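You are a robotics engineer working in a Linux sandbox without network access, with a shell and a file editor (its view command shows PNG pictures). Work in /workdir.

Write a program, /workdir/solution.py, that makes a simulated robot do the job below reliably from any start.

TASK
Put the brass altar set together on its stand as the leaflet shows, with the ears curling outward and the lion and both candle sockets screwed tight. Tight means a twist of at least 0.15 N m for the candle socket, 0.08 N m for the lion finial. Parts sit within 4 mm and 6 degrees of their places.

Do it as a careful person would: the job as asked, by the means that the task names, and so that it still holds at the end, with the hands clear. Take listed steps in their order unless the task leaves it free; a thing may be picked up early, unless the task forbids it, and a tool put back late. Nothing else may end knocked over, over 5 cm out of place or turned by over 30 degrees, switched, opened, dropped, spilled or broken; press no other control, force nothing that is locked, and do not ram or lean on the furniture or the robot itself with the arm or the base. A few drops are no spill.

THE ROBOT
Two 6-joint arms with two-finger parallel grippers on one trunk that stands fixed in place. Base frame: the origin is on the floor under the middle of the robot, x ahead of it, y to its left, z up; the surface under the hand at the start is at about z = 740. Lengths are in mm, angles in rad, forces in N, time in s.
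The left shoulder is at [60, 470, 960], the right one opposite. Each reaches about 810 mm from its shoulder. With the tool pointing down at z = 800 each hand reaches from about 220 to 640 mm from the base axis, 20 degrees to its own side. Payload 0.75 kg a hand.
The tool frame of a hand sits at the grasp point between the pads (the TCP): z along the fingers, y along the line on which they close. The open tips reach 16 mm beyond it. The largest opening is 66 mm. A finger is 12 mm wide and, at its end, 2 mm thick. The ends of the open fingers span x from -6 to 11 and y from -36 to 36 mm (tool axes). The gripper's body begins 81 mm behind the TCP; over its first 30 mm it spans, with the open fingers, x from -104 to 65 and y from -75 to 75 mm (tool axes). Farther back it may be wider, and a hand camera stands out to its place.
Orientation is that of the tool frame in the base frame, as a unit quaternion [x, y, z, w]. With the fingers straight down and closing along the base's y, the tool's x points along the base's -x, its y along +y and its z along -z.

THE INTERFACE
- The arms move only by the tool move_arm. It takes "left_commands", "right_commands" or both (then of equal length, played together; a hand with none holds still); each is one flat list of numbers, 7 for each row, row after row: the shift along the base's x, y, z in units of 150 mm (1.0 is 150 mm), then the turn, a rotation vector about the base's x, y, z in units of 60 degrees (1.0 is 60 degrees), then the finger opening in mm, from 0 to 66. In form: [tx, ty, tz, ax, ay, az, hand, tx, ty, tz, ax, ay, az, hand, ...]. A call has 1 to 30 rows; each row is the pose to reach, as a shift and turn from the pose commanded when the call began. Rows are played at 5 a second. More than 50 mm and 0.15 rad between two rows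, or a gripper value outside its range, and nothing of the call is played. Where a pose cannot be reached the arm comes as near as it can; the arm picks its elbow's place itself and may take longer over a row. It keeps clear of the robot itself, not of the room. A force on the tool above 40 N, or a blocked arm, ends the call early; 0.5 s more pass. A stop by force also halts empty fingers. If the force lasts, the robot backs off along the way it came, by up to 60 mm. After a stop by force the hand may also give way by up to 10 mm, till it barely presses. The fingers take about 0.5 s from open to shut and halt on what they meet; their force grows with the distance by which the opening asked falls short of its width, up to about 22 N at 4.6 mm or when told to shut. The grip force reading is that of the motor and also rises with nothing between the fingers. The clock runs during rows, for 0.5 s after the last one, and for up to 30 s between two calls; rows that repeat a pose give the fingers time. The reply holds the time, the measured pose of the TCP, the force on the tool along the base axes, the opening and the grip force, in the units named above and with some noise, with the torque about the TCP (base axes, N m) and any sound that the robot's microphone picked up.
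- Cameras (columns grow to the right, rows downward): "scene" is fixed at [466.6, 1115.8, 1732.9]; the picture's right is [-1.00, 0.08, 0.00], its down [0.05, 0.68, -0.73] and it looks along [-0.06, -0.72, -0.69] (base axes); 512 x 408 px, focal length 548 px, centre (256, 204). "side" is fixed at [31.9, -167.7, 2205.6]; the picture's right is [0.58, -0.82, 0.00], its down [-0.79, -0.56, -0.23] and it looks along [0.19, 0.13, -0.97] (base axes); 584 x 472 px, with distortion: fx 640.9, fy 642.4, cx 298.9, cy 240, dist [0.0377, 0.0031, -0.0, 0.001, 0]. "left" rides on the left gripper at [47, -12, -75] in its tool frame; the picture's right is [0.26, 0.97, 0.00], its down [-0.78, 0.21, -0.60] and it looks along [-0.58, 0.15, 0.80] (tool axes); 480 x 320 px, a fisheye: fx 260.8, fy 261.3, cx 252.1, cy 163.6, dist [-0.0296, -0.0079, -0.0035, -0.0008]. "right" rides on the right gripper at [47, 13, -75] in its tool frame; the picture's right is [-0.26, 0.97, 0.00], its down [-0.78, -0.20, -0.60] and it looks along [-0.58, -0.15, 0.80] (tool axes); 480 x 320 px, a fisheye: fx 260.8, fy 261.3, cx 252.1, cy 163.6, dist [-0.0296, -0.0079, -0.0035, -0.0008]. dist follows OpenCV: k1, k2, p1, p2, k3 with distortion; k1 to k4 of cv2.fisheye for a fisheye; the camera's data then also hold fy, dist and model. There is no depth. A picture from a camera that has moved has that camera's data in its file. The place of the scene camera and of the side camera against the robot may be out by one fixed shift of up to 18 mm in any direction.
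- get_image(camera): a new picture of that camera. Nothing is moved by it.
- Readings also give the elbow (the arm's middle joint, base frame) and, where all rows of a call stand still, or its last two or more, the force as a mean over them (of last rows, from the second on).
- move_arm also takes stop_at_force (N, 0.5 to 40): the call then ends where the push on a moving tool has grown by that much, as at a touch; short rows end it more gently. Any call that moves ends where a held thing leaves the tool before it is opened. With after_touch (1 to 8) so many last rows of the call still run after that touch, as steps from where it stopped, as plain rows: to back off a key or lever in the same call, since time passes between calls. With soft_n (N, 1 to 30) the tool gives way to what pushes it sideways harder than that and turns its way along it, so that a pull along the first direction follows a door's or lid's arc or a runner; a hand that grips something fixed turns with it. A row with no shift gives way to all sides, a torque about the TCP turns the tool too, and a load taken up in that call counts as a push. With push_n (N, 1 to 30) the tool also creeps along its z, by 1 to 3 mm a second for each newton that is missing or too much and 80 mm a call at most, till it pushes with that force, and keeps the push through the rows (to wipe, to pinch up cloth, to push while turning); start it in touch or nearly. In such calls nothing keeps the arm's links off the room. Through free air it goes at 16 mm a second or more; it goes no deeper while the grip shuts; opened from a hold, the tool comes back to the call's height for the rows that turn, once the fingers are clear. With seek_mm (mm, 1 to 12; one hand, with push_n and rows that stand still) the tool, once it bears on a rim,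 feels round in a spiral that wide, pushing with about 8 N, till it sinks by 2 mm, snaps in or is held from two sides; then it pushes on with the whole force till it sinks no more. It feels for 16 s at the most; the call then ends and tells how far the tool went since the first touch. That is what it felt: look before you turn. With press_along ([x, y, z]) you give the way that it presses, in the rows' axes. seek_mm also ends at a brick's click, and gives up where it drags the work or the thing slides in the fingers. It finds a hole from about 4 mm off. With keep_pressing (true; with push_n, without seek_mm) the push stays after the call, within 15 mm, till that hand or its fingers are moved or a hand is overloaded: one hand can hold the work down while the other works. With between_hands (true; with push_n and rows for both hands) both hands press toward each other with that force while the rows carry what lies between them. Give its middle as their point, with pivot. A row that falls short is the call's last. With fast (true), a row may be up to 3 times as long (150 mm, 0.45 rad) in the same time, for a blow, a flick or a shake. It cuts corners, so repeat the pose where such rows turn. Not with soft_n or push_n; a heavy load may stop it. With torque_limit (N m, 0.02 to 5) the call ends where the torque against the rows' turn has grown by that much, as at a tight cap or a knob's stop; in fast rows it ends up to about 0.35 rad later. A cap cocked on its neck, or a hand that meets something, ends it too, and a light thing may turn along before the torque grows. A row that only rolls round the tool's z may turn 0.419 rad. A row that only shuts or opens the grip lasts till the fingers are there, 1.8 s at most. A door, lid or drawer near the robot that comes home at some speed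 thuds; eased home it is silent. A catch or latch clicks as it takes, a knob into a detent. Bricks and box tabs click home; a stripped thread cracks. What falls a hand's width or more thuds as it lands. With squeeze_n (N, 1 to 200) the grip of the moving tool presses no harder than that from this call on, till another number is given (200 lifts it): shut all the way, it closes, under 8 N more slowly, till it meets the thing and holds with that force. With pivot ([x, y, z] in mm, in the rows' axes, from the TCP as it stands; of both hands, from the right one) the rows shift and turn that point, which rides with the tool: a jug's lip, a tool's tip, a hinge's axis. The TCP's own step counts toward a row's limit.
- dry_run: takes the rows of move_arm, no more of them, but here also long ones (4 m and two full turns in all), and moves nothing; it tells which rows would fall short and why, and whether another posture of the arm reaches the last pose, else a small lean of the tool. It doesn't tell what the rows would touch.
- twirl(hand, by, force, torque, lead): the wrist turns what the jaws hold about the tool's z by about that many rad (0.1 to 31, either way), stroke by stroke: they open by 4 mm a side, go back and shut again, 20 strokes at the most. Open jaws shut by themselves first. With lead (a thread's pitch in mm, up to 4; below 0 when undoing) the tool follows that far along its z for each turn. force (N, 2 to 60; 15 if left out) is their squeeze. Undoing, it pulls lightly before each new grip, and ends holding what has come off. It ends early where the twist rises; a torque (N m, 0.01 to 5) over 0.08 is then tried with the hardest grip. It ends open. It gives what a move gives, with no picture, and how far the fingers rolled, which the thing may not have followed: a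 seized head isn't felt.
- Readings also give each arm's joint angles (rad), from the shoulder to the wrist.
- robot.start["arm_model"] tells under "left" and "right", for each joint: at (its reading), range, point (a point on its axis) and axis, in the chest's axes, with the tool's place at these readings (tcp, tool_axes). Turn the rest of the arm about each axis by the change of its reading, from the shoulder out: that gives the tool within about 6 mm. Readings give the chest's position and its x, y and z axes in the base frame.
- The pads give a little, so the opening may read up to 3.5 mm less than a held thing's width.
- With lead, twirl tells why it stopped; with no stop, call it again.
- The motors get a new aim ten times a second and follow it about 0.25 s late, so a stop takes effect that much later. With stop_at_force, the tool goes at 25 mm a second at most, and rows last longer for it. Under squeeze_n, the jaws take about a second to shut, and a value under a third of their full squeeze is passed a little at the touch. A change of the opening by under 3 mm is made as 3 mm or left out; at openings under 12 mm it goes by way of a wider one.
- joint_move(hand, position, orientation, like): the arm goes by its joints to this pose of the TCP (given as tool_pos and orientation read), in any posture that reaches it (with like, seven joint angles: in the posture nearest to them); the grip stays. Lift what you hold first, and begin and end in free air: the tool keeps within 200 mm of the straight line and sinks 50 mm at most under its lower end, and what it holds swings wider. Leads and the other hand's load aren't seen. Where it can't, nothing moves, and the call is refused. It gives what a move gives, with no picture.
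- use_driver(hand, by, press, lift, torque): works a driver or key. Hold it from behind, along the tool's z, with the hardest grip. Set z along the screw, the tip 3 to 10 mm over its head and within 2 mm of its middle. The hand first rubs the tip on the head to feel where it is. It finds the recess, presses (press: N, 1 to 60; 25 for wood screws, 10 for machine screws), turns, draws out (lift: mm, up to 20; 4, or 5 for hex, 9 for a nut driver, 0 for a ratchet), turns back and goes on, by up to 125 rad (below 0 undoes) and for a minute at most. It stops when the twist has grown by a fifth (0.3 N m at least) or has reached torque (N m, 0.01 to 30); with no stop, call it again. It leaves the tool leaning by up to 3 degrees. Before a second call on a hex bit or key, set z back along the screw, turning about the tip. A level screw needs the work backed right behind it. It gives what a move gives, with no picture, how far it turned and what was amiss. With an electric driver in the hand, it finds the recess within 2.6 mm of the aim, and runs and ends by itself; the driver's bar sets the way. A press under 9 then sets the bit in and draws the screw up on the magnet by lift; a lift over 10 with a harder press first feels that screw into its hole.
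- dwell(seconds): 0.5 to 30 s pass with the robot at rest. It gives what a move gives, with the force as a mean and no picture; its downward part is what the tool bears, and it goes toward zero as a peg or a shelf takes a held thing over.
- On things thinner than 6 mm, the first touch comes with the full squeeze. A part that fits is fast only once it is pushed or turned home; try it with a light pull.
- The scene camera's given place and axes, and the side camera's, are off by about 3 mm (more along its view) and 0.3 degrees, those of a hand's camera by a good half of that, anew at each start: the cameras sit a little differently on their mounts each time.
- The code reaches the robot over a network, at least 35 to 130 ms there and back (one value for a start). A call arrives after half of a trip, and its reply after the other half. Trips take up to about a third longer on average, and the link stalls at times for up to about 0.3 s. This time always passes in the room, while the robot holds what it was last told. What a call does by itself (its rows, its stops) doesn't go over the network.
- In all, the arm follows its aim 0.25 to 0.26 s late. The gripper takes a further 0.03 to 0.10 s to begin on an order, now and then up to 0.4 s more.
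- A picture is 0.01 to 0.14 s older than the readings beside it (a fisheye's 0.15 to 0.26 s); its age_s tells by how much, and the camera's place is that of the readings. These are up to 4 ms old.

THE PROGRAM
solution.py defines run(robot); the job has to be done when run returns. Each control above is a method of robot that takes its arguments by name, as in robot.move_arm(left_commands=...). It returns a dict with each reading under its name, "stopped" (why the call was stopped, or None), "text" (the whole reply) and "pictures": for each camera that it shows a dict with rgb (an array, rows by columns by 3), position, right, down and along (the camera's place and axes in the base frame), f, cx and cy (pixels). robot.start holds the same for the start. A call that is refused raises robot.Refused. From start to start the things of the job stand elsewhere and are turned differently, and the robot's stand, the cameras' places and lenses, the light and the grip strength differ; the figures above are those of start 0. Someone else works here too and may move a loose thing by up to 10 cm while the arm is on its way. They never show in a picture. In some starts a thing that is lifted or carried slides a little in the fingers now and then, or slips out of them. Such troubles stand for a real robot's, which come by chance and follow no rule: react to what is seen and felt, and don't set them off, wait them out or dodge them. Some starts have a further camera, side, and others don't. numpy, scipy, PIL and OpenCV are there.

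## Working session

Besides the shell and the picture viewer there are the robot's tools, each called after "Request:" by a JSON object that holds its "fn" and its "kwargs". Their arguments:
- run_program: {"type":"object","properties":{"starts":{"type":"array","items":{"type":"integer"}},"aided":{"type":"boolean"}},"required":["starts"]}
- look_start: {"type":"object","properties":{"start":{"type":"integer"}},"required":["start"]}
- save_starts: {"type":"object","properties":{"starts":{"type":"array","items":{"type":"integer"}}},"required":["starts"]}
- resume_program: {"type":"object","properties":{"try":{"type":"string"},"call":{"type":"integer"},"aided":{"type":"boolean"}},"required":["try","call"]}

Start 0 reads:
clock: 0.0
left_tool_pos: [270.1, 106.3, 1068.0]
left_orientation: [0.001, 1.0, 0.01, -0.005]
left_ft_force: [-0.1, -0.5, -0.1]
left_torque: [0.01, -0.03, 0.0]
left_finger_gap: 66.0
left_grip_force: 0.1
left_joint angles: [1.047, 0.229, 0.0, 1.246, 0.0, 1.689, 1.044]
left_elbow: [122.9, 360.9, 1239.1]
right_tool_pos: [311.6, -166.3, 1039.7]
right_orientation: [-0.002, 1.0, -0.006, -0.006]
right_ft_force: [-0.1, -0.3, 0.9]
right_torque: [-0.01, 0.02, 0.02]
right_finger_gap: 66.0
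right_grip_force: 0.1
right_joint angles: [0.878, 0.131, 0.0, 1.473, 0.002, 1.555, 0.873]
right_elbow: [123.1, -393.9, 1250.0]
chest position: [-0.0, 0.1, 960.0]
chest axes: [[1.0, 0.0, 0.0], [0.0, 1.0, 0.0], [0.0, 0.0, 1.0]]
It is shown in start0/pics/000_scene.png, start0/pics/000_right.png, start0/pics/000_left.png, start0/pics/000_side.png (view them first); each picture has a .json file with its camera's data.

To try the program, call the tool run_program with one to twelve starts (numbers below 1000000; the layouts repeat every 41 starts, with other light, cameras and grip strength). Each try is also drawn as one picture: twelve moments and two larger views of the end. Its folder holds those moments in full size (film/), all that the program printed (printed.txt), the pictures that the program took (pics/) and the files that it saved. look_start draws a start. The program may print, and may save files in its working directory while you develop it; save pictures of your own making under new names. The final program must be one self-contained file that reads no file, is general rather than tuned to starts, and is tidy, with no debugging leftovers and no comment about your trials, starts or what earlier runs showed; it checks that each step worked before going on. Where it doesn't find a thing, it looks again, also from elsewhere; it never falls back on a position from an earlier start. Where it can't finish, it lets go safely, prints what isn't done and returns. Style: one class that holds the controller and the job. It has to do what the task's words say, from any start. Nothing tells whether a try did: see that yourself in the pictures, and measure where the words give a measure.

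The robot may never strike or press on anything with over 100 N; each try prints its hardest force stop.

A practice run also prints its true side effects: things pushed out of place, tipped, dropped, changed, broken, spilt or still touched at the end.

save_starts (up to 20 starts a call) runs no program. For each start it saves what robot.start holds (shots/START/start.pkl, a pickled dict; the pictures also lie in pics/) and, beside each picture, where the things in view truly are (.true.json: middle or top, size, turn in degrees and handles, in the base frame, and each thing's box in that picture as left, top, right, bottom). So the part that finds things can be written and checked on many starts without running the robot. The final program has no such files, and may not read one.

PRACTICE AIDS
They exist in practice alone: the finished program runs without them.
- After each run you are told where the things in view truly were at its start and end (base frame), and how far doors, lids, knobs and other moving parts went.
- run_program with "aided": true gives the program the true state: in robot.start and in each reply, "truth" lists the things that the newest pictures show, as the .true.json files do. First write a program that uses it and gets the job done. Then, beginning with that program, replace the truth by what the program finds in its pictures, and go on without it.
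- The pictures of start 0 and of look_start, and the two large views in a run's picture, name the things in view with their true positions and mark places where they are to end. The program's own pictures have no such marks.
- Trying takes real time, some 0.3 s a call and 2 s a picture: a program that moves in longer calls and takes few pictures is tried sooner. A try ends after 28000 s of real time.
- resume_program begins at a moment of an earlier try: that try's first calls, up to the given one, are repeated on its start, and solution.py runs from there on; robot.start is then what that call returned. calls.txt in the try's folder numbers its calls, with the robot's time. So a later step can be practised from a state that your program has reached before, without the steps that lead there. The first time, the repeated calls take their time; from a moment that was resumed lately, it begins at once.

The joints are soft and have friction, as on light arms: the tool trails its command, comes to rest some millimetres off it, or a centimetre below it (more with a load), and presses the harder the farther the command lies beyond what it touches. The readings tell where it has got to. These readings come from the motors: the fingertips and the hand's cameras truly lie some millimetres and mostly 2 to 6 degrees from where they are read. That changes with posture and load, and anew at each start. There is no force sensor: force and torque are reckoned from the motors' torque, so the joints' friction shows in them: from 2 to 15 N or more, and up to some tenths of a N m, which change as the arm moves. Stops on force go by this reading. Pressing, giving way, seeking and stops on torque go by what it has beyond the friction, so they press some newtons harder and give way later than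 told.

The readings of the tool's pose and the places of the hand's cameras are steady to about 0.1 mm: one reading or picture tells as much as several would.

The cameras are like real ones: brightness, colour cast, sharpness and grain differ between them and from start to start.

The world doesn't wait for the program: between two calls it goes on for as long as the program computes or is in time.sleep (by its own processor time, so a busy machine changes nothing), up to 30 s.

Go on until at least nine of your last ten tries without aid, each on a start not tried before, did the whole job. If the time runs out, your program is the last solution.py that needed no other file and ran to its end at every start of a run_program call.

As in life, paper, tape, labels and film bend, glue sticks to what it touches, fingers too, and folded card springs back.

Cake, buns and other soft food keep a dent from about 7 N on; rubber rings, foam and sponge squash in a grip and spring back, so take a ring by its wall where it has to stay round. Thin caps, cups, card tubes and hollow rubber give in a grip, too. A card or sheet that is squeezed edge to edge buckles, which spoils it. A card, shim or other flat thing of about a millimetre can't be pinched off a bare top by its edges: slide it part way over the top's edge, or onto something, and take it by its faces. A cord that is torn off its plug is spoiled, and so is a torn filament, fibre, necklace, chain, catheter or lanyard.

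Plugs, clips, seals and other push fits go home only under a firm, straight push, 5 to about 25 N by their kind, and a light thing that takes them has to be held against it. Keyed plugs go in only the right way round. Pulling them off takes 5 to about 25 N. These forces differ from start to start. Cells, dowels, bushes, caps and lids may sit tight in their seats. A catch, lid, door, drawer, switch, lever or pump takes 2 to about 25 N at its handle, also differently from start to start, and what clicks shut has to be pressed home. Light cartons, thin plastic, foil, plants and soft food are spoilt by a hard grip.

```bash
cd /workdir; ls -laR . | head -100; nproc; free -g; python3 -c "import cv2, numpy, scipy; print(cv2.__version__, numpy.__version__, scipy.__version__)"; python3 --version; pip list 2>/dev/null
```

```text
.:
total 16
drwxr-xr-x  4 agent agent 4096 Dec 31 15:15 .
drwxr-xr-x 22 root  root  4096 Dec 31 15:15 ..
drwxr-xr-x  2 agent agent 4096 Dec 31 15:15 pics
drwxr-xr-x  3 agent agent 4096 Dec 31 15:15 start0

./pics:
total 8
drwxr-xr-x 2 agent agent 4096 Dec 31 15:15 .
drwxr-xr-x 4 agent agent 4096 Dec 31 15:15 ..

./start0:
total 12
drwxr-xr-x 3 agent agent 4096 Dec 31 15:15 .
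drwxr-xr-x 4 agent agent 4096 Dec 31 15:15 ..
drwxr-xr-x 2 agent agent 4096 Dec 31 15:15 pics

./start0/pics:
total 1224
drwxr-xr-x 2 agent agent   4096 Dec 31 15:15 .
drwxr-xr-x 3 agent agent   4096 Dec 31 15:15 ..
-rw-r--r-- 1 agent agent    273 Jan  1  1970 000_left.json
-rw-r--r-- 1 agent agent 245622 Jan  1  1970 000_left.png
-rw-r--r-- 1 agent agent    277 Jan  1  1970 000_right.json
-rw-r--r-- 1 agent agent 243233 Jan  1  1970 000_right.png
-rw-r--r-- 1 agent agent    195 Jan  1  1970 000_scene.json
-rw-r--r-- 1 agent agent 293538 Jan  1  1970 000_scene.png
-rw-r--r-- 1 agent agent    269 Jan  1  1970 000_side.json
-rw-r--r-- 1 agent agent 439753 Jan  1  1970 000_side.png
2
               total        used        free      shared  buff/cache   available
Mem:               3           0           3           0           0           3
Swap:              0           0           0
4.12.0 2.3.5 1.16.1
Python 3.13.15
```

View /workdir/start0/pics/000_scene.png

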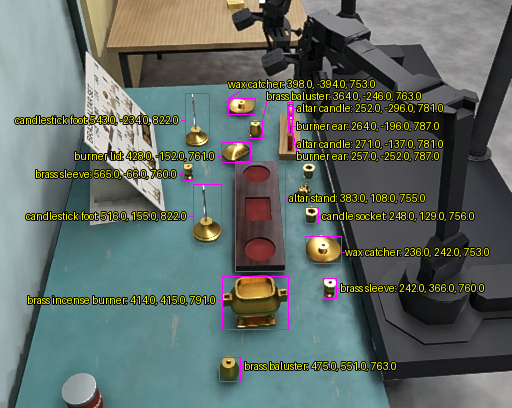

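View /workdir/start0/pics/000_right.png

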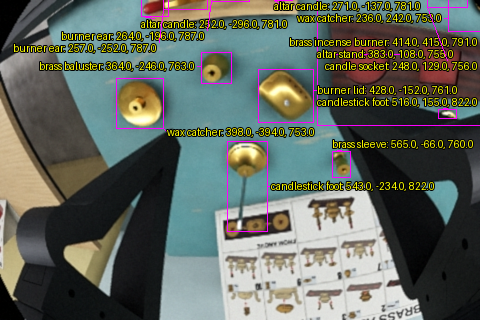

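View /workdir/start0/pics/000_left.png

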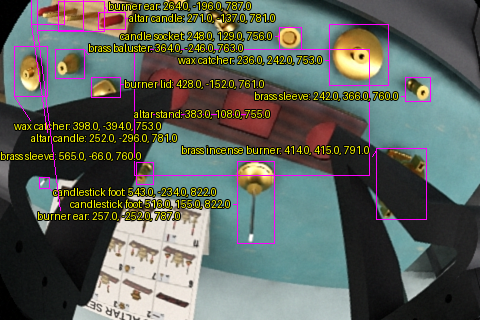

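View /workdir/start0/pics/000_side.png

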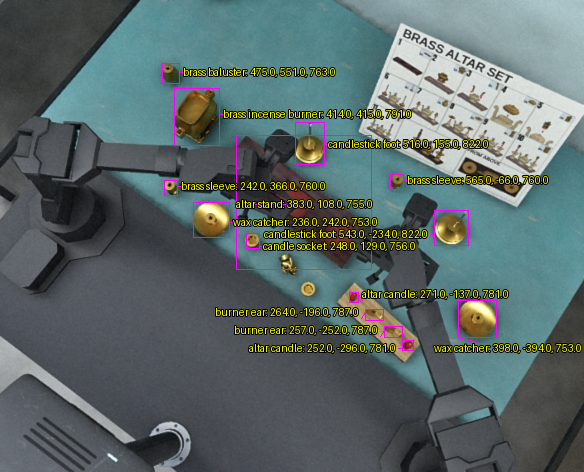

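Request:
{"fn": "save_starts", "kwargs": {"starts": [0,1,2,3,4,5,6,7,8,9,10,11,12,13,14,15,16,17,18,19]}}

```text
shots/0: start.pkl, pics/000_scene.true.json, pics/000_right.true.json, pics/000_left.true.json, pics/000_side.true.json
shots/1: start.pkl, pics/000_scene.true.json, pics/000_right.true.json, pics/000_left.true.json, pics/000_side.true.json
shots/2: start.pkl, pics/000_scene.true.json, pics/000_right.true.json, pics/000_left.true.json, pics/000_side.true.json
shots/3: start.pkl, pics/000_scene.true.json, pics/000_right.true.json, pics/000_left.true.json, pics/000_side.true.json
shots/4: start.pkl, pics/000_scene.true.json, pics/000_right.true.json, pics/000_left.true.json, pics/000_side.true.json
shots/5: start.pkl, pics/000_scene.true.json, pics/000_right.true.json, pics/000_left.true.json, pics/000_side.true.json
shots/6: start.pkl, pics/000_scene.true.json, pics/000_right.true.json, pics/000_left.true.json, pics/000_side.true.json
shots/7: start.pkl, pics/000_scene.true.json, pics/000_right.true.json, pics/000_left.true.json, pics/000_side.true.json
shots/8: start.pkl, pics/000_scene.true.json, pics/000_right.true.json, pics/000_left.true.json, pics/000_side.true.json
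shots/9: start.pkl, pics/000_scene.true.json, pics/000_right.true.json, pics/000_left.true.json, pics/000_side.true.json
shots/10: start.pkl, pics/000_scene.true.json, pics/000_right.true.json, pics/000_left.true.json, pics/000_side.true.json
shots/11: start.pkl, pics/000_scene.true.json, pics/000_right.true.json, pics/000_left.true.json, pics/000_side.true.json
shots/12: start.pkl, pics/000_scene.true.json, pics/000_right.true.json, pics/000_left.true.json, pics/000_side.true.json
shots/13: start.pkl, pics/000_scene.true.json, pics/000_right.true.json, pics/000_left.true.json, pics/000_side.true.json
shots/14: start.pkl, pics/000_scene.true.json, pics/000_right.true.json, pics/000_left.true.json, pics/000_side.true.json
shots/15: start.pkl, pics/000_scene.true.json, pics/000_right.true.json, pics/000_left.true.json, pics/000_side.true.json
shots/16: start.pkl, pics/000_scene.true.json, pics/000_right.true.json, pics/000_left.true.json, pics/000_side.true.json
shots/17: start.pkl, pics/000_scene.true.json, pics/000_right.true.json, pics/000_left.true.json, pics/000_side.true.json
shots/18: start.pkl, pics/000_scene.true.json, pics/000_right.true.json, pics/000_left.true.json, pics/000_side.true.json
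shots/19: start.pkl, pics/000_scene.true.json, pics/000_right.true.json, pics/000_left.true.json, pics/000_side.true.json
```

```bash
cd /workdir; cat start0/pics/*.json; ls -R shots | head -40; which gcc g++ cc clang; python3 -m pip list 2>/dev/null; python3 -c "
import pkgutil; print([m.name for m in pkgutil.iter_modules() if not m.name.startswith('_')])"
```

```text
{"position": [224.2, 91.5, 1143.7], "right": [-0.2536, 0.967, 0.0209], "down": [0.7838, 0.1928, 0.5903], "along": [0.5668, 0.1661, -0.8069], "f": 260.8, "cx": 252.1, "cy": 163.6, "fy": 261.3, "dist": [-0.0296, -0.0079, -0.0035, -0.0008], "model": "fisheye", "age_s": 0.208}{"position": [266.6, -152.8, 1115.1], "right": [0.2524, 0.9675, -0.0174], "down": [0.7853, -0.1943, 0.5878], "along": [0.5654, -0.162, -0.8088], "f": 260.8, "cx": 252.1, "cy": 163.6, "fy": 261.3, "dist": [-0.0296, -0.0079, -0.0035, -0.0008], "model": "fisheye", "age_s": 0.225}{"position": [466.6, 1115.8, 1732.9], "right": [-0.9971, 0.076, 0.0], "down": [0.0522, 0.6846, -0.727], "along": [-0.0553, -0.7249, -0.6866], "f": 548.2, "cx": 256.0, "cy": 204.0, "age_s": 0.125}{"position": [31.9, -167.7, 2205.6], "right": [0.5785, -0.8157, 0.0], "down": [-0.7937, -0.5629, -0.2308], "along": [0.1883, 0.1335, -0.973], "f": 640.9, "cx": 298.9, "cy": 240.0, "fy": 642.4, "dist": [0.0377, 0.0031, -0.0, 0.001, 0], "model": "radial", "age_s": 0.125}shots:
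0
1
10
11
12
13
14
15
16
17
18
19
2
3
4
5
6
7
8
9

shots/0:
pics
start.pkl

shots/0/pics:
000_left.json
000_left.png
000_left.true.json
000_right.json
000_right.png
000_right.true.json
000_scene.json
000_scene.png
000_scene.true.json
000_side.json
000_side.png
000_side.true.json

['cv2', 'robot_link', 'abc', 'antigravity', 'argparse', 'ast', 'asyncio', 'base64', 'bdb', 'bisect', 'bz2', 'cProfile', 'calendar', 'cmd', 'code', 'codecs', 'codeop', 'collections', 'colorsys', 'compileall', 'concurrent', 'configparser', 'contextlib', 'contextvars', 'copy', 'copyreg', 'csv', 'ctypes', 'curses', 'dataclasses', 'datetime', 'dbm', 'decimal', 'difflib', 'dis', 'doctest', 'email', 'encodings', 'ensurepip', 'enum', 'filecmp', 'fileinput', 'fnmatch', 'fractions', 'ftplib', 'functools', 'genericpath', 'getopt', 'getpass', 'gettext', 'glob', 'graphlib', 'gzip', 'hashlib', 'heapq', 'hmac', 'html', 'http', 'idlelib', 'imaplib', 'importlib', 'inspect', 'io', 'ipaddress', 'json', 'keyword', 'linecache', 'locale', 'logging', 'lzma', 'mailbox', 'mimetypes', 'modulefinder', 'multiprocessing', 'netrc', 'ntpath', 'nturl2path', 'numbers', 'opcode', 'operator', 'optparse', 'os', 'pathlib', 'pdb', 'pickle', 'pickletools', 'pkgutil', 'platform', 'plistlib', 'poplib', 'posixpath', 'pprint', 'profile', 'pstats', 'pty', 'py_compile', 'pyclbr', 'pydoc', 'pydoc_data', 'queue', 'quopri', 'random', 're', 'reprlib', 'rlcompleter', 'runpy', 'sched', 'secrets', 'selectors', 'shelve', 'shlex', 'shutil', 'signal', 'site', 'smtplib', 'socket', 'socketserver', 'sqlite3', 'sre_compile', 'sre_constants', 'sre_parse', 'ssl', 'stat', 'statistics', 'string', 'stringprep', 'struct', 'subprocess', 'symtable', 'sysconfig', 'tabnanny', 'tarfile', 'tempfile', 'test', 'textwrap', 'this', 'threading', 'timeit', 'tkinter', 'token',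 'tokenize', 'tomllib', 'trace', 'traceback', 'tracemalloc', 'tty', 'turtle', 'turtledemo', 'types', 'typing', 'unittest', 'urllib', 'uuid', 'venv', 'warnings', 'wave', 'weakref', 'webbrowser', 'wsgiref', 'xml', 'xmlrpc', 'zipapp', 'zipfile', 'zipimport', 'zoneinfo', 'array', 'binascii', 'cmath', 'fcntl', 'grp', 'math', 'mmap', 'pyexpat', 'readline', 'resource', 'select', 'syslog', 'termios', 'unicodedata', 'xxlimited', 'xxlimited_35', 'xxsubtype', 'zlib', 'OpenGL', 'PIL', 'absl', 'etils', 'fsspec', 'glfw', 'importlib_resources', 'mujoco', 'numpy', 'scipy', 'typing_extensions', 'zipp']which: no gcc in (/usr/local/sbin:/usr/local/bin:/usr/sbin:/usr/bin:/sbin:/bin)
which: no g++ in (/usr/local/sbin:/usr/local/bin:/usr/sbin:/usr/bin:/sbin:/bin)
which: no cc in (/usr/local/sbin:/usr/local/bin:/usr/sbin:/usr/bin:/sbin:/bin)
which: no clang in (/usr/local/sbin:/usr/local/bin:/usr/sbin:/usr/bin:/sbin:/bin)
```

```bash
cd /workdir; cat shots/0/pics/000_scene.true.json | python3 -c "
import json,sys
d=json.load(sys.stdin)
if isinstance(d,dict):
    print(d.keys())
    for k,v in d.items():
        if isinstance(v,list):
            for x in v: print(x)
        else: print(k,v)
else:
    for x in d: print(x)
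"; python3 -c "
import pickle
d=pickle.load(open('shots/0/start.pkl','rb'))
for k,v in d.items():
    if k=='pictures':
        for c,p in v.items(): print(c,{a:(b.shape if a=='rgb' else b) for a,b in p.items()})
    else: print(k,repr(v))
"
```

```text
dict_keys(['time_s', 'things'])
time_s 0.0
{'name': 'altar stand', 'centre': [383.0, 108.0, 755.0], 'size': [380.0, 116.0, 31.0], 'yaw': -93.0, 'tilt': 0, 'foot_top_z': [740.0, 771.0], 'box': [235, 161, 285, 271]}
{'name': 'candlestick foot', 'centre': [516.0, 155.0, 822.0], 'size': [72.0, 72.0, 164.0], 'yaw': -164.0, 'tilt': 0, 'foot_top_z': [740.0, 904.0], 'box': [193, 184, 221, 243]}
{'name': 'brass baluster', 'centre': [475.0, 551.0, 763.0], 'size': [42.0, 42.0, 46.0], 'yaw': -94.0, 'tilt': 0, 'foot_top_z': [740.0, 786.0], 'box': [219, 357, 240, 381]}
{'name': 'wax catcher', 'centre': [236.0, 242.0, 753.0], 'size': [86.0, 82.0, 26.0], 'yaw': -87.0, 'tilt': 0, 'foot_top_z': [740.0, 766.0], 'box': [305, 236, 341, 263]}
{'name': 'brass sleeve', 'centre': [242.0, 366.0, 760.0], 'size': [25.0, 25.0, 40.0], 'yaw': 134.0, 'tilt': 0, 'foot_top_z': [740.0, 780.0], 'box': [323, 278, 336, 298]}
{'name': 'altar candle', 'centre': [271.0, -137.0, 781.0], 'size': [16.0, 16.0, 72.0], 'yaw': -97.0, 'tilt': 0, 'foot_top_z': [745.0, 817.0], 'box': [287, 133, 293, 151]}
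{'name': 'candlestick foot', 'centre': [543.0, -234.0, 822.0], 'size': [72.0, 72.0, 164.0], 'yaw': -110.0, 'tilt': 0, 'foot_top_z': [740.0, 904.0], 'box': [185, 93, 209, 147]}
{'name': 'brass baluster', 'centre': [364.0, -246.0, 763.0], 'size': [42.0, 42.0, 46.0], 'yaw': -94.0, 'tilt': 0, 'foot_top_z': [740.0, 786.0], 'box': [249, 121, 262, 138]}
{'name': 'wax catcher', 'centre': [398.0, -394.0, 753.0], 'size': [86.0, 82.0, 26.0], 'yaw': 104.0, 'tilt': 0, 'foot_top_z': [740.0, 766.0], 'box': [228, 98, 255, 114]}
{'name': 'brass sleeve', 'centre': [565.0, -66.0, 760.0], 'size': [25.0, 25.0, 40.0], 'yaw': -100.0, 'tilt': 0, 'foot_top_z': [740.0, 780.0], 'box': [183, 163, 193, 180]}
{'name': 'altar candle', 'centre': [252.0, -296.0, 781.0], 'size': [16.0, 16.0, 72.0], 'yaw': -97.0, 'tilt': 0, 'foot_top_z': [745.0, 817.0], 'box': [287, 102, 293, 119]}
{'name': 'brass incense burner', 'centre': [414.0, 415.0, 791.0], 'size': [137.0, 73.0, 103.0], 'yaw': -179.0, 'tilt': 0, 'foot_top_z': [740.0, 843.0], 'box': [222, 276, 288, 329]}
{'name': 'burner ear', 'centre': [264.0, -196.0, 787.0], 'size': [34.0, 8.0, 83.0], 'yaw': -97.0, 'tilt': 3, 'foot_top_z': [745.0, 830.0], 'box': [289, 116, 292, 135]}
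{'name': 'burner ear', 'centre': [257.0, -252.0, 787.0], 'size': [34.0, 8.0, 83.0], 'yaw': -97.0, 'tilt': 3, 'foot_top_z': [745.0, 830.0], 'box': [288, 106, 292, 130]}
{'name': 'burner lid', 'centre': [428.0, -152.0, 761.0], 'size': [81.0, 57.0, 43.0], 'yaw': 36.0, 'tilt': 0, 'foot_top_z': [740.0, 783.0], 'box': [221, 142, 250, 162]}
{'name': 'candle socket', 'centre': [248.0, 129.0, 756.0], 'size': [31.0, 29.0, 32.0], 'yaw': 30.0, 'tilt': 0, 'foot_top_z': [740.0, 772.0], 'box': [305, 207, 318, 223]}
stopped None
text 'clock: 0.0\nleft_tool_pos: [270.1, 106.3, 1068.0]\nleft_orientation: [0.001, 1.0, 0.01, -0.005]\nleft_ft_force: [-0.1, -0.5, -0.1]\nleft_torque: [0.01, -0.03, 0.0]\nleft_finger_gap: 66.0\nleft_grip_force: 0.1\nleft_joint angles: [1.047, 0.229, 0.0, 1.246, 0.0, 1.689, 1.044]\nleft_elbow: [122.9, 360.9, 1239.1]\nright_tool_pos: [311.6, -166.3, 1039.7]\nright_orientation: [-0.002, 1.0, -0.006, -0.006]\nright_ft_force: [-0.1, -0.3, 0.9]\nright_torque: [-0.01, 0.02, 0.02]\nright_finger_gap: 66.0\nright_grip_force: 0.1\nright_joint angles: [0.878, 0.131, 0.0, 1.473, 0.002, 1.555, 0.873]\nright_elbow: [123.1, -393.9, 1250.0]\nchest position: [-0.0, 0.1, 960.0]\nchest axes: [[1.0, 0.0, 0.0], [0.0, 1.0, 0.0], [0.0, 0.0, 1.0]]'
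clock 0.0
left_tool_pos [270.1, 106.3, 1068.0]
left_orientation [0.001, 1.0, 0.01, -0.005]
left_ft_force [-0.1, -0.5, -0.1]
left_torque [0.01, -0.03, 0.0]
left_finger_gap 66.0
left_grip_force 0.1
left_joint angles [1.047, 0.229, 0.0, 1.246, 0.0, 1.689, 1.044]
left_elbow [122.9, 360.9, 1239.1]
right_tool_pos [311.6, -166.3, 1039.7]
right_orientation [-0.002, 1.0, -0.006, -0.006]
right_ft_force [-0.1, -0.3, 0.9]
right_torque [-0.01, 0.02, 0.02]
right_finger_gap 66.0
right_grip_force 0.1
right_joint angles [0.878, 0.131, 0.0, 1.473, 0.002, 1.555, 0.873]
right_elbow [123.1, -393.9, 1250.0]
chest position [-0.0, 0.1, 960.0]
chest axes [[1.0, 0.0, 0.0], [0.0, 1.0, 0.0], [0.0, 0.0, 1.0]]
scene {'position': array([ 466.6, 1115.8, 1732.9]), 'right': array([-0.9971,  0.076 ,  0.    ]), 'down': array([ 0.0522,  0.6846, -0.727 ]), 'along': array([-0.0553, -0.7249, -0.6866]), 'f': 548.2, 'cx': 256.0, 'cy': 204.0, 'age_s': 0.125, 'rgb': (408, 512, 3)}
right {'position': array([ 266.6, -152.8, 1115.1]), 'right': array([ 0.2524,  0.9675, -0.0174]), 'down': array([ 0.7853, -0.1943,  0.5878]), 'along': array([ 0.5654, -0.162 , -0.8088]), 'f': 260.8, 'cx': 252.1, 'cy': 163.6, 'fy': 261.3, 'dist': array([-0.0296, -0.0079, -0.0035, -0.0008]), 'model': 'fisheye', 'age_s': 0.225, 'rgb': (320, 480, 3)}
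left {'position': array([ 224.2,   91.5, 1143.7]), 'right': array([-0.2536,  0.967 ,  0.0209]), 'down': array([0.7838, 0.1928, 0.5903]), 'along': array([ 0.5668,  0.1661, -0.8069]), 'f': 260.8, 'cx': 252.1, 'cy': 163.6, 'fy': 261.3, 'dist': array([-0.0296, -0.0079, -0.0035, -0.0008]), 'model': 'fisheye', 'age_s': 0.208, 'rgb': (320, 480, 3)}
side {'position': array([  31.9, -167.7, 2205.6]), 'right': array([ 0.5785, -0.8157,  0.    ]), 'down': array([-0.7937, -0.5629, -0.2308]), 'along': array([ 0.1883,  0.1335, -0.973 ]), 'f': 640.9, 'cx': 298.9, 'cy': 240.0, 'fy': 642.4, 'dist': array([ 0.0377,  0.0031, -0.    ,  0.001 ,  0.    ]), 'model': 'radial', 'age_s': 0.125, 'rgb': (472, 584, 3)}
arm_model {'left': {'at': [1.04702, 0.22811, 0.0, 1.24651, 0.0007, 1.68965, 1.04406], 'range': [[-3.05433, 3.05433], [-1.81514, 1.22173], [0.0, 0.0], [0.03491, 3.10669], [-3.05433, 3.05433], [-1.8326, 2.19911], [-3.05433, 3.05433]], 'point': [[60.0, 470.0, -48.0], [60.0, 470.0, 0.0], [60.0, 470.0, 0.0], [122.9, 361.0, 278.8], [222.5, 188.6, 298.0], [272.3, 102.4, 307.6], [271.1, 104.5, 202.8]], 'axis': [[0.0, 0.0, -1.0], [0.8659, 0.5002, 0.0], [0.0, 0.0, 0.0], [0.8659, 0.5002, 0.0], [-0.4979, 0.8619, -0.096], [0.866, 0.5001, -0.0006], [0.0119, -0.0193, 0.9997]], 'slides': [False, False, False, False, False, False, False], 'tcp': [270.0, 106.3, 107.9], 'tool_axes': [[-0.9999, 0.0021, 0.0111], [0.0023, 0.9998, 0.0193], [-0.0111, 0.0193, -0.9998]]}, 'right': {'at': [0.87738, 0.13107, 0.0, 1.47341, 0.00227, 1.55579, 0.87301], 'range': [[-3.05433, 3.05433], [-1.81514, 1.22173], [0.0, 0.0], [0.03491, 3.10669], [-3.05433, 3.05433], [-1.8326, 2.19911], [-3.05433, 3.05433]], 'point': [[60.0, -470.0, -48.1], [60.0, -470.0, 0.0], [60.0, -470.0, 0.0], [122.8, -394.4, 289.6], [250.6, -240.7, 282.9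], [314.4, -163.8, 279.5], [313.0, -165.2, 174.8]], 'axis': [[0.0, 0.0, 1.0], [-0.7691, 0.6391, 0.0], [0.0, 0.0, 0.0], [-0.7691, 0.6391, 0.0], [0.6387, 0.7687, -0.0338], [-0.7691, 0.6392, 0.0023], [-0.0138, -0.0131, -0.9998]], 'slides': [False, False, False, False, False, False, False], 'tcp': [311.7, -166.4, 79.8], 'tool_axes': [[-0.9999, -0.0035, 0.0131], [-0.0037, 0.9999, -0.013], [-0.013, -0.0131, -0.9998]]}}
```

Request:
{"fn": "save_starts", "kwargs": {"starts": [20,21,22,23,24,25,26,27,28,29,30,31,32,33,34,35,36,37,38,39]}}

```text
shots/20: start.pkl, pics/000_scene.true.json, pics/000_right.true.json, pics/000_left.true.json, pics/000_side.true.json
shots/21: start.pkl, pics/000_scene.true.json, pics/000_right.true.json, pics/000_left.true.json, pics/000_side.true.json
shots/22: start.pkl, pics/000_scene.true.json, pics/000_right.true.json, pics/000_left.true.json, pics/000_side.true.json
shots/23: start.pkl, pics/000_scene.true.json, pics/000_right.true.json, pics/000_left.true.json, pics/000_side.true.json
shots/24: start.pkl, pics/000_scene.true.json, pics/000_right.true.json, pics/000_left.true.json, pics/000_side.true.json
shots/25: start.pkl, pics/000_scene.true.json, pics/000_right.true.json, pics/000_left.true.json, pics/000_side.true.json
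shots/26: start.pkl, pics/000_scene.true.json, pics/000_right.true.json, pics/000_left.true.json, pics/000_side.true.json
shots/27: start.pkl, pics/000_scene.true.json, pics/000_right.true.json, pics/000_left.true.json, pics/000_side.true.json
shots/28: start.pkl, pics/000_scene.true.json, pics/000_right.true.json, pics/000_left.true.json, pics/000_side.true.json
shots/29: start.pkl, pics/000_scene.true.json, pics/000_right.true.json, pics/000_left.true.json, pics/000_side.true.json
shots/30: start.pkl, pics/000_scene.true.json, pics/000_right.true.json, pics/000_left.true.json, pics/000_side.true.json
shots/31: start.pkl, pics/000_scene.true.json, pics/000_right.true.json, pics/000_left.true.json, pics/000_side.true.json
shots/32: start.pkl, pics/000_scene.true.json, pics/000_right.true.json, pics/000_left.true.json, pics/000_side.true.json
shots/33: start.pkl, pics/000_scene.true.json, pics/000_right.true.json, pics/000_left.true.json, pics/000_side.true.json
shots/34: start.pkl, pics/000_scene.true.json, pics/000_right.true.json, pics/000_left.true.json, pics/000_side.true.json
shots/35: start.pkl, pics/000_scene.true.json, pics/000_right.true.json, pics/000_left.true.json, pics/000_side.true.json
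shots/36: start.pkl, pics/000_scene.true.json, pics/000_right.true.json, pics/000_left.true.json, pics/000_side.true.json
shots/37: start.pkl, pics/000_scene.true.json, pics/000_right.true.json, pics/000_left.true.json, pics/000_side.true.json
shots/38: start.pkl, pics/000_scene.true.json, pics/000_right.true.json, pics/000_left.true.json, pics/000_side.true.json
shots/39: start.pkl, pics/000_scene.true.json, pics/000_right.true.json, pics/000_left.true.json, pics/000_side.true.json
```

Request:
{"fn": "save_starts", "kwargs": {"starts": [40,41,42,43]}}

```text
shots/40: start.pkl, pics/000_scene.true.json, pics/000_right.true.json, pics/000_left.true.json, pics/000_side.true.json
shots/41: start.pkl, pics/000_scene.true.json, pics/000_right.true.json, pics/000_left.true.json, pics/000_side.true.json
shots/42: start.pkl, pics/000_scene.true.json, pics/000_right.true.json, pics/000_left.true.json, pics/000_side.true.json
shots/43: start.pkl, pics/000_scene.true.json, pics/000_right.true.json, pics/000_left.true.json, pics/000_side.true.json
```

```bash
cd /workdir; mkdir -p dev v; cat > dev/util.py <<'E'
import pickle, json, glob, os, numpy as np, cv2
def start(n): return pickle.load(open(f'/workdir/shots/{n}/start.pkl','rb'))
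def truth(n):
    out=[]
    for f in sorted(glob.glob(f'/workdir/shots/{n}/pics/*.true.json')):
        for t in json.load(open(f))['things']:
            if not any(t['name']==o['name'] and t['centre']==o['centre'] for o in out): out.append(t)
    return out
def save(name,rgb,s=1):
    if s!=1: rgb=cv2.resize(rgb,None,fx=s,fy=s,interpolation=cv2.INTER_CUBIC)
    cv2.imwrite('/workdir/v/'+name,rgb[...,::-1])
E
cd dev; python3 -c "
from util import *
d=start(0)
save('a.png',d['pictures']['side']['rgb'][10:230,340:584],5)
save('b.png',d['pictures']['scene']['rgb'][70:400,150:370],4)
for t in truth(0): print(t)
for n in range(40):
    d=start(n); T=truth(n)
    print(n,list(d['pictures']),len(T),d['pictures']['scene']['position'],d['pictures']['scene']['rgb'].shape,d['pictures']['scene']['f'],[ (t['centre'],t['yaw']) for t in T if t['name']=='altar stand'], d['pictures']['left']['rgb'].shape,d['pictures']['left']['f'])
"
```

```text
{'name': 'altar stand', 'centre': [383.0, 108.0, 755.0], 'size': [380.0, 116.0, 31.0], 'yaw': -93.0, 'tilt': 0, 'foot_top_z': [740.0, 771.0], 'box': [134, 49, 369, 175]}
{'name': 'candlestick foot', 'centre': [516.0, 155.0, 822.0], 'size': [72.0, 72.0, 164.0], 'yaw': -164.0, 'tilt': 0, 'foot_top_z': [740.0, 904.0], 'box': [237, 161, 274, 243]}
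{'name': 'brass baluster', 'centre': [475.0, 551.0, 763.0], 'size': [42.0, 42.0, 46.0], 'yaw': -94.0, 'tilt': 0, 'foot_top_z': [740.0, 786.0]}
{'name': 'wax catcher', 'centre': [236.0, 242.0, 753.0], 'size': [86.0, 82.0, 26.0], 'yaw': -87.0, 'tilt': 0, 'foot_top_z': [740.0, 766.0], 'box': [329, 24, 388, 85]}
{'name': 'brass sleeve', 'centre': [242.0, 366.0, 760.0], 'size': [25.0, 25.0, 40.0], 'yaw': 134.0, 'tilt': 0, 'foot_top_z': [740.0, 780.0], 'box': [405, 77, 430, 101]}
{'name': 'altar candle', 'centre': [271.0, -137.0, 781.0], 'size': [16.0, 16.0, 72.0], 'yaw': -97.0, 'tilt': 0, 'foot_top_z': [745.0, 817.0], 'box': [98, 12, 125, 29]}
{'name': 'candlestick foot', 'centre': [543.0, -234.0, 822.0], 'size': [72.0, 72.0, 164.0], 'yaw': -110.0, 'tilt': 0, 'foot_top_z': [740.0, 904.0], 'box': [39, 177, 49, 188]}
{'name': 'brass baluster', 'centre': [364.0, -246.0, 763.0], 'size': [42.0, 42.0, 46.0], 'yaw': -94.0, 'tilt': 0, 'foot_top_z': [740.0, 786.0], 'box': [55, 49, 84, 78]}
{'name': 'wax catcher', 'centre': [398.0, -394.0, 753.0], 'size': [86.0, 82.0, 26.0], 'yaw': 104.0, 'tilt': 0, 'foot_top_z': [740.0, 766.0], 'box': [14, 46, 47, 96]}
{'name': 'brass sleeve', 'centre': [565.0, -66.0, 760.0], 'size': [25.0, 25.0, 40.0], 'yaw': -100.0, 'tilt': 0, 'foot_top_z': [740.0, 780.0], 'box': [136, 162, 153, 184]}
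{'name': 'altar candle', 'centre': [252.0, -296.0, 781.0], 'size': [16.0, 16.0, 72.0], 'yaw': -97.0, 'tilt': 0, 'foot_top_z': [745.0, 817.0], 'box': [31, -4, 64, 24]}
{'name': 'brass incense burner', 'centre': [414.0, 415.0, 791.0], 'size': [137.0, 73.0, 103.0], 'yaw': -179.0, 'tilt': 0, 'foot_top_z': [740.0, 843.0], 'box': [376, 148, 426, 219]}
{'name': 'burner ear', 'centre': [264.0, -196.0, 787.0], 'size': [34.0, 8.0, 83.0], 'yaw': -97.0, 'tilt': 3, 'foot_top_z': [745.0, 830.0], 'box': [58, 1, 104, 31]}
{'name': 'burner ear', 'centre': [257.0, -252.0, 787.0], 'size': [34.0, 8.0, 83.0], 'yaw': -97.0, 'tilt': 3, 'foot_top_z': [745.0, 830.0], 'box': [37, -5, 83, 30]}
{'name': 'burner lid', 'centre': [428.0, -152.0, 761.0], 'size': [81.0, 57.0, 43.0], 'yaw': 36.0, 'tilt': 0, 'foot_top_z': [740.0, 783.0], 'box': [91, 77, 120, 97]}
{'name': 'candle socket', 'centre': [248.0, 129.0, 756.0], 'size': [31.0, 29.0, 32.0], 'yaw': 30.0, 'tilt': 0, 'foot_top_z': [740.0, 772.0], 'box': [279, 27, 301, 49]}
0 ['scene', 'right', 'left', 'side'] 16 [ 466.6 1115.8 1732.9] (408, 512, 3) 548.2 [([383.0, 108.0, 755.0], -93.0)] (320, 480, 3) 260.8
1 ['scene', 'right', 'left', 'side'] 16 [ -66.5 -811.9 1829.9] (408, 512, 3) 560.5 [([558.0, 25.0, 755.0], -90.0)] (320, 480, 3) 260.8
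2 ['scene', 'right', 'left', 'side'] 16 [ 733.9 -528.2 1513.1] (408, 512, 3) 424.9 [([406.0, 88.0, 755.0], -89.0)] (320, 480, 3) 260.8
3 ['scene', 'right', 'left', 'side'] 16 [  677.7 -1083.7  1596.1] (408, 512, 3) 560.5 [([391.0, 124.0, 755.0], -90.0)] (320, 480, 3) 260.8
4 ['scene', 'right', 'left', 'side'] 16 [-575.   844.2 2182.3] (408, 512, 3) 560.5 [([399.0, 15.0, 755.0], -95.0)] (320, 480, 3) 260.8
5 ['scene', 'right', 'left', 'side'] 16 [ 821.4  456.1 1611.6] (408, 512, 3) 410.4 [([481.0, 34.0, 755.0], -92.0)] (320, 480, 3) 260.8
6 ['scene', 'right', 'left', 'side'] 16 [-278.  -542.6 1979.7] (408, 512, 3) 560.5 [([438.0, 141.0, 755.0], -94.0)] (320, 480, 3) 260.8
7 ['scene', 'right', 'left', 'side'] 16 [ 207.8 -761.2 1362. ] (408, 512, 3) 493.2 [([408.0, 43.0, 755.0], -90.0)] (320, 480, 3) 260.8
8 ['scene', 'right', 'left', 'side'] 16 [ 513.7  828.  1498.1] (408, 512, 3) 371.2 [([500.0, 22.0, 755.0], -90.0)] (320, 480, 3) 260.8
9 ['scene', 'right', 'left', 'side'] 16 [ 167.4 -755.5 1409.3] (408, 512, 3) 399.6 [([564.0, 140.0, 755.0], -83.0)] (320, 480, 3) 260.8
10 ['scene', 'right', 'left', 'side'] 16 [-437.4 -874.8 2188.5] (408, 512, 3) 560.5 [([426.0, 115.0, 755.0], -92.0)] (320, 480, 3) 260.8
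11 ['scene', 'right', 'left', 'side'] 16 [ 532.5 1006.  1419.2] (408, 512, 3) 423.9 [([569.0, 294.0, 755.0], 93.0)] (320, 480, 3) 260.8
12 ['scene', 'right', 'left', 'side'] 16 [-337.8 -394.5 1496.8] (408, 512, 3) 451.3 [([417.0, 99.0, 755.0], -90.0)] (320, 480, 3) 260.8
13 ['scene', 'right', 'left', 'side'] 16 [ 178.  -788.1 1417.1] (408, 512, 3) 410.3 [([417.0, 34.0, 755.0], -91.0)] (320, 480, 3) 260.8
14 ['scene', 'right', 'left', 'side'] 16 [ 451.1  815.7 1434.2] (408, 512, 3) 452.9 [([415.0, 0.0, 755.0], -90.0)] (320, 480, 3) 260.8
15 ['scene', 'right', 'left', 'side'] 16 [ 262.1  907.2 1401.4] (408, 512, 3) 471.8 [([565.0, 100.0, 755.0], -90.0)] (320, 480, 3) 260.8
16 ['scene', 'right', 'left', 'side'] 16 [ 732.5 -513.1 1639.5] (408, 512, 3) 407.9 [([425.0, 22.0, 755.0], 90.0)] (320, 480, 3) 260.8
17 ['scene', 'right', 'left', 'side'] 16 [ 802.9 -625.2 1442. ] (408, 512, 3) 438.6 [([505.0, 54.0, 755.0], -85.0)] (320, 480, 3) 260.8
18 ['scene', 'right', 'left', 'side'] 16 [ 905.   643.  1564.1] (408, 512, 3) 398.4 [([508.0, 12.0, 755.0], -92.0)] (320, 480, 3) 260.8
19 ['scene', 'right', 'left', 'side'] 16 [ -602.9 -1062.2  1878.3] (408, 512, 3) 560.5 [([415.0, 50.0, 755.0], -90.0)] (320, 480, 3) 260.8
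20 ['scene', 'right', 'left', 'side'] 16 [ 236.1  643.6 1650.6] (408, 512, 3) 366.5 [([515.0, 50.0, 755.0], -90.0)] (320, 480, 3) 260.8
21 ['scene', 'right', 'left', 'side'] 16 [ 687.4  679.7 1498.2] (408, 512, 3) 372.5 [([396.0, -9.0, 755.0], -91.0)] (320, 480, 3) 260.8
22 ['scene', 'right', 'left', 'side'] 16 [ 208.1  547.6 1733.6] (408, 512, 3) 321.7 [([464.0, 67.0, 755.0], -91.0)] (320, 480, 3) 260.8
23 ['scene', 'right', 'left', 'side'] 16 [  -46.2 -1164.   2170.3] (408, 512, 3) 560.5 [([451.0, 10.0, 755.0], -90.0)] (320, 480, 3) 260.8
24 ['scene', 'right', 'left', 'side'] 16 [ 661.6  754.9 1634.4] (408, 512, 3) 434.6 [([414.0, 99.0, 755.0], -90.0)] (320, 480, 3) 260.8
25 ['scene', 'right', 'left', 'side'] 16 [-610.3 -928.5 2009.6] (408, 512, 3) 560.5 [([366.0, 151.0, 755.0], -91.0)] (320, 480, 3) 260.8
26 ['scene', 'right', 'left', 'side'] 16 [-139.3  797.8 1941.5] (408, 512, 3) 521.7 [([409.0, 154.0, 755.0], 93.0)] (320, 480, 3) 260.8
27 ['scene', 'right', 'left', 'side'] 16 [-516.6  911.7 2043.9] (408, 512, 3) 560.5 [([465.0, 50.0, 755.0], -90.0)] (320, 480, 3) 260.8
28 ['scene', 'right', 'left', 'side'] 16 [ 194.8  930.2 1543.8] (408, 512, 3) 381.8 [([512.0, 188.0, 755.0], -91.0)] (320, 480, 3) 260.8
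29 ['scene', 'right', 'left', 'side'] 16 [ 813.  -680.2 1916.8] (408, 512, 3) 530.2 [([418.0, 141.0, 755.0], -89.0)] (320, 480, 3) 260.8
30 ['scene', 'right', 'left', 'side'] 16 [   48.  -1065.8  1571.4] (408, 512, 3) 560.5 [([515.0, 100.0, 755.0], -90.0)] (320, 480, 3) 260.8
31 ['scene', 'right', 'left', 'side'] 16 [ 750.3  583.8 1636.1] (408, 512, 3) 376.0 [([488.0, 31.0, 755.0], -91.0)] (320, 480, 3) 260.8
32 ['scene', 'right', 'left', 'side'] 16 [-377.6 -685.1 1769.4] (408, 512, 3) 560.5 [([398.0, 116.0, 755.0], -94.0)] (320, 480, 3) 260.8
33 ['scene', 'right', 'left', 'side'] 16 [ 258.   791.9 1436.3] (408, 512, 3) 449.1 [([461.0, 44.0, 755.0], -93.0)] (320, 480, 3) 260.8
34 ['scene', 'right', 'left', 'side'] 16 [ -26.1 -839.4 1885.8] (408, 512, 3) 560.5 [([515.0, 0.0, 755.0], -90.0)] (320, 480, 3) 260.8
35 ['scene', 'right', 'left', 'side'] 16 [ 683.2  869.6 1443.2] (408, 512, 3) 391.4 [([461.0, 227.0, 755.0], -95.0)] (320, 480, 3) 260.8
36 ['scene', 'right', 'left', 'side'] 16 [-343.5 1188.  2058.6] (408, 512, 3) 560.5 [([407.0, 110.0, 755.0], -89.0)] (320, 480, 3) 260.8
37 ['scene', 'right', 'left', 'side'] 16 [-380.9 -948.9 2147.1] (408, 512, 3) 560.5 [([475.0, 74.0, 755.0], -88.0)] (320, 480, 3) 260.8
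38 ['scene', 'right', 'left', 'side'] 16 [ 816.7 -510.  1923.1] (408, 512, 3) 560.5 [([448.0, 116.0, 755.0], -96.0)] (320, 480, 3) 260.8
39 ['scene', 'right', 'left', 'side'] 16 [-303.5 -480.7 1474.9] (408, 512, 3) 505.8 [([470.0, 57.0, 755.0], 99.0)] (320, 480, 3) 260.8
```

View /workdir/v/a.png

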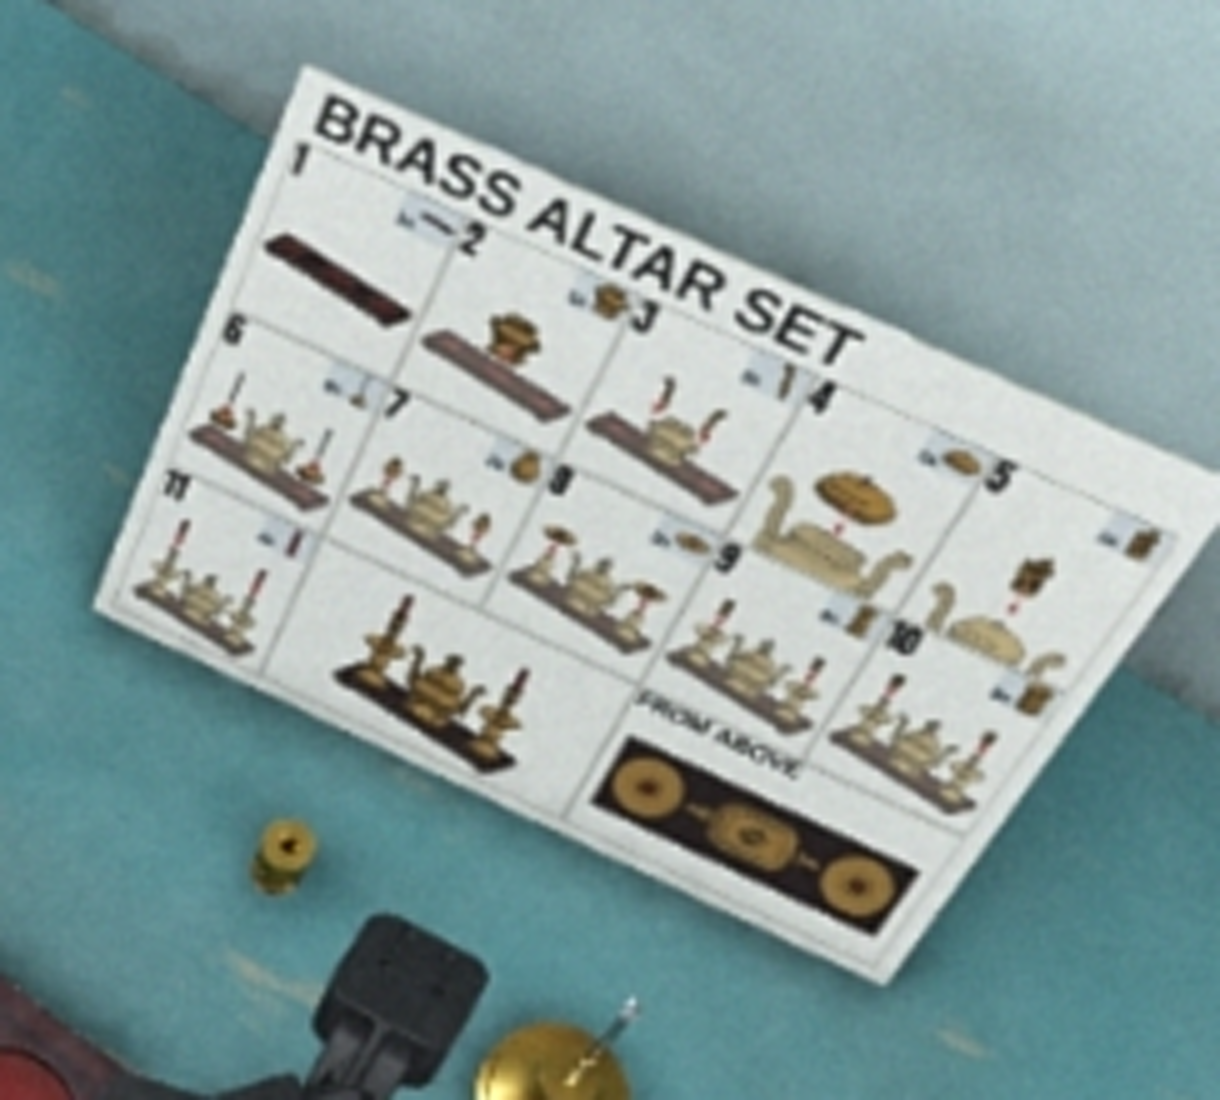

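View /workdir/v/b.png

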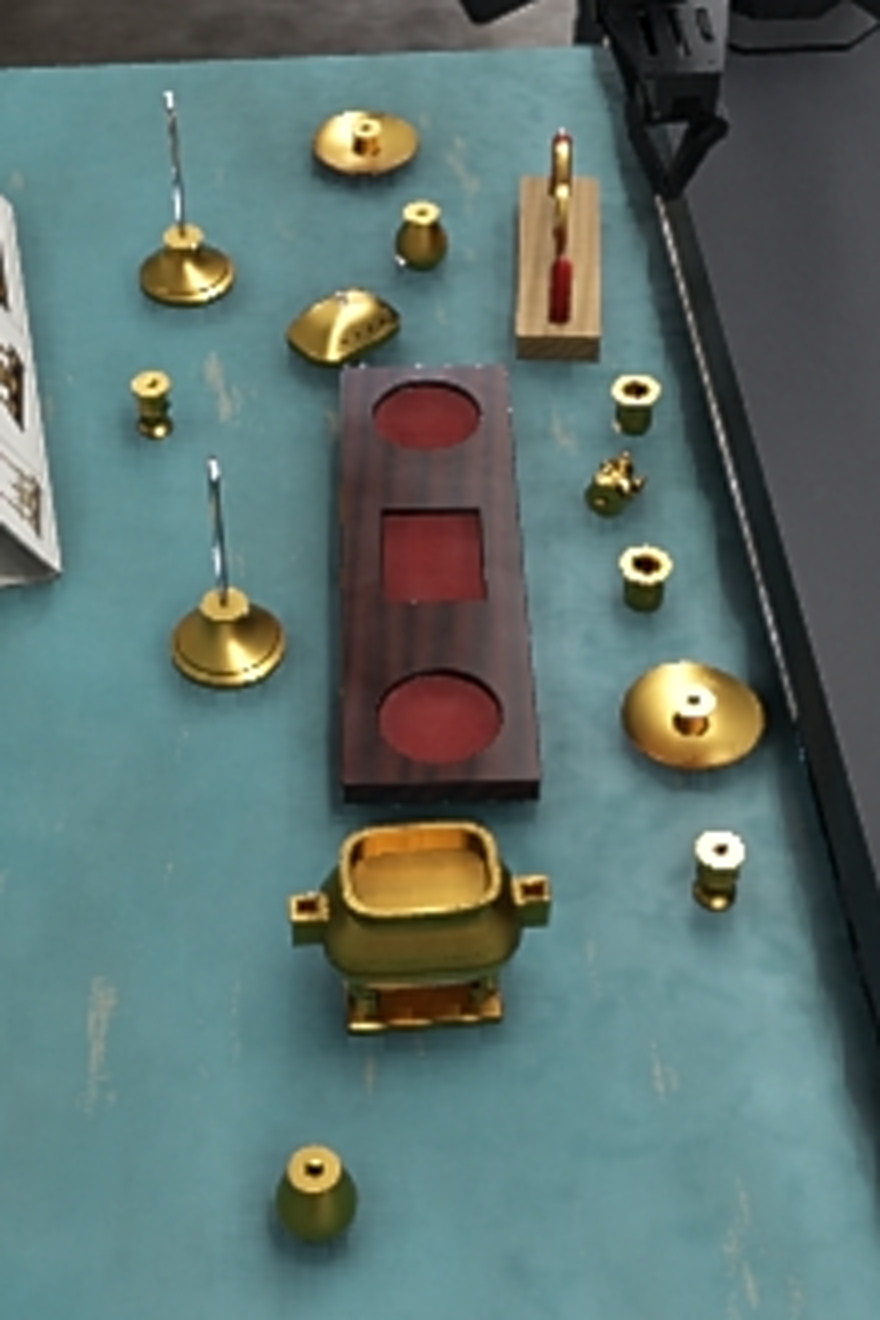

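```bash
cd /workdir/dev; python3 -c "
from util import *
from collections import defaultdict
S=defaultdict(set)
for n in range(44):
    T=truth(n)
    for t in T: S[t['name']].add((tuple(t['size']),tuple(t['foot_top_z'])))
for k,v in S.items(): print(k,v)
for g in range(4):
    ims=[]
    for n in range(g*12,min(44,g*12+12)):
        p=start(n)['pictures']
        im=cv2.resize(p['side']['rgb'],(500,404)) if 'side' in p else np.zeros((404,500,3),np.uint8)
        im=im.copy(); cv2.putText(im,str(n),(5,25),0,0.9,(255,255,0),2)
        ims.append(im)
    while len(ims)<12: ims.append(ims[0]*0)
    save(f'side{g}.png',np.vstack([np.hstack(ims[i*4:i*4+4]) for i in range(3)]))
"
```

```text
altar stand {((380.0, 116.0, 31.0), (740.0, 771.0))}
candlestick foot {((72.0, 72.0, 164.0), (740.0, 904.0))}
brass baluster {((42.0, 42.0, 46.0), (740.0, 786.0))}
wax catcher {((86.0, 82.0, 26.0), (740.0, 766.0))}
brass sleeve {((25.0, 25.0, 40.0), (740.0, 780.0))}
altar candle {((16.0, 16.0, 72.0), (745.0, 817.0))}
brass incense burner {((137.0, 73.0, 103.0), (740.0, 843.0))}
burner ear {((34.0, 8.0, 83.0), (745.0, 830.0))}
burner lid {((81.0, 57.0, 43.0), (740.0, 783.0))}
candle socket {((31.0, 29.0, 32.0), (740.0, 772.0))}
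```

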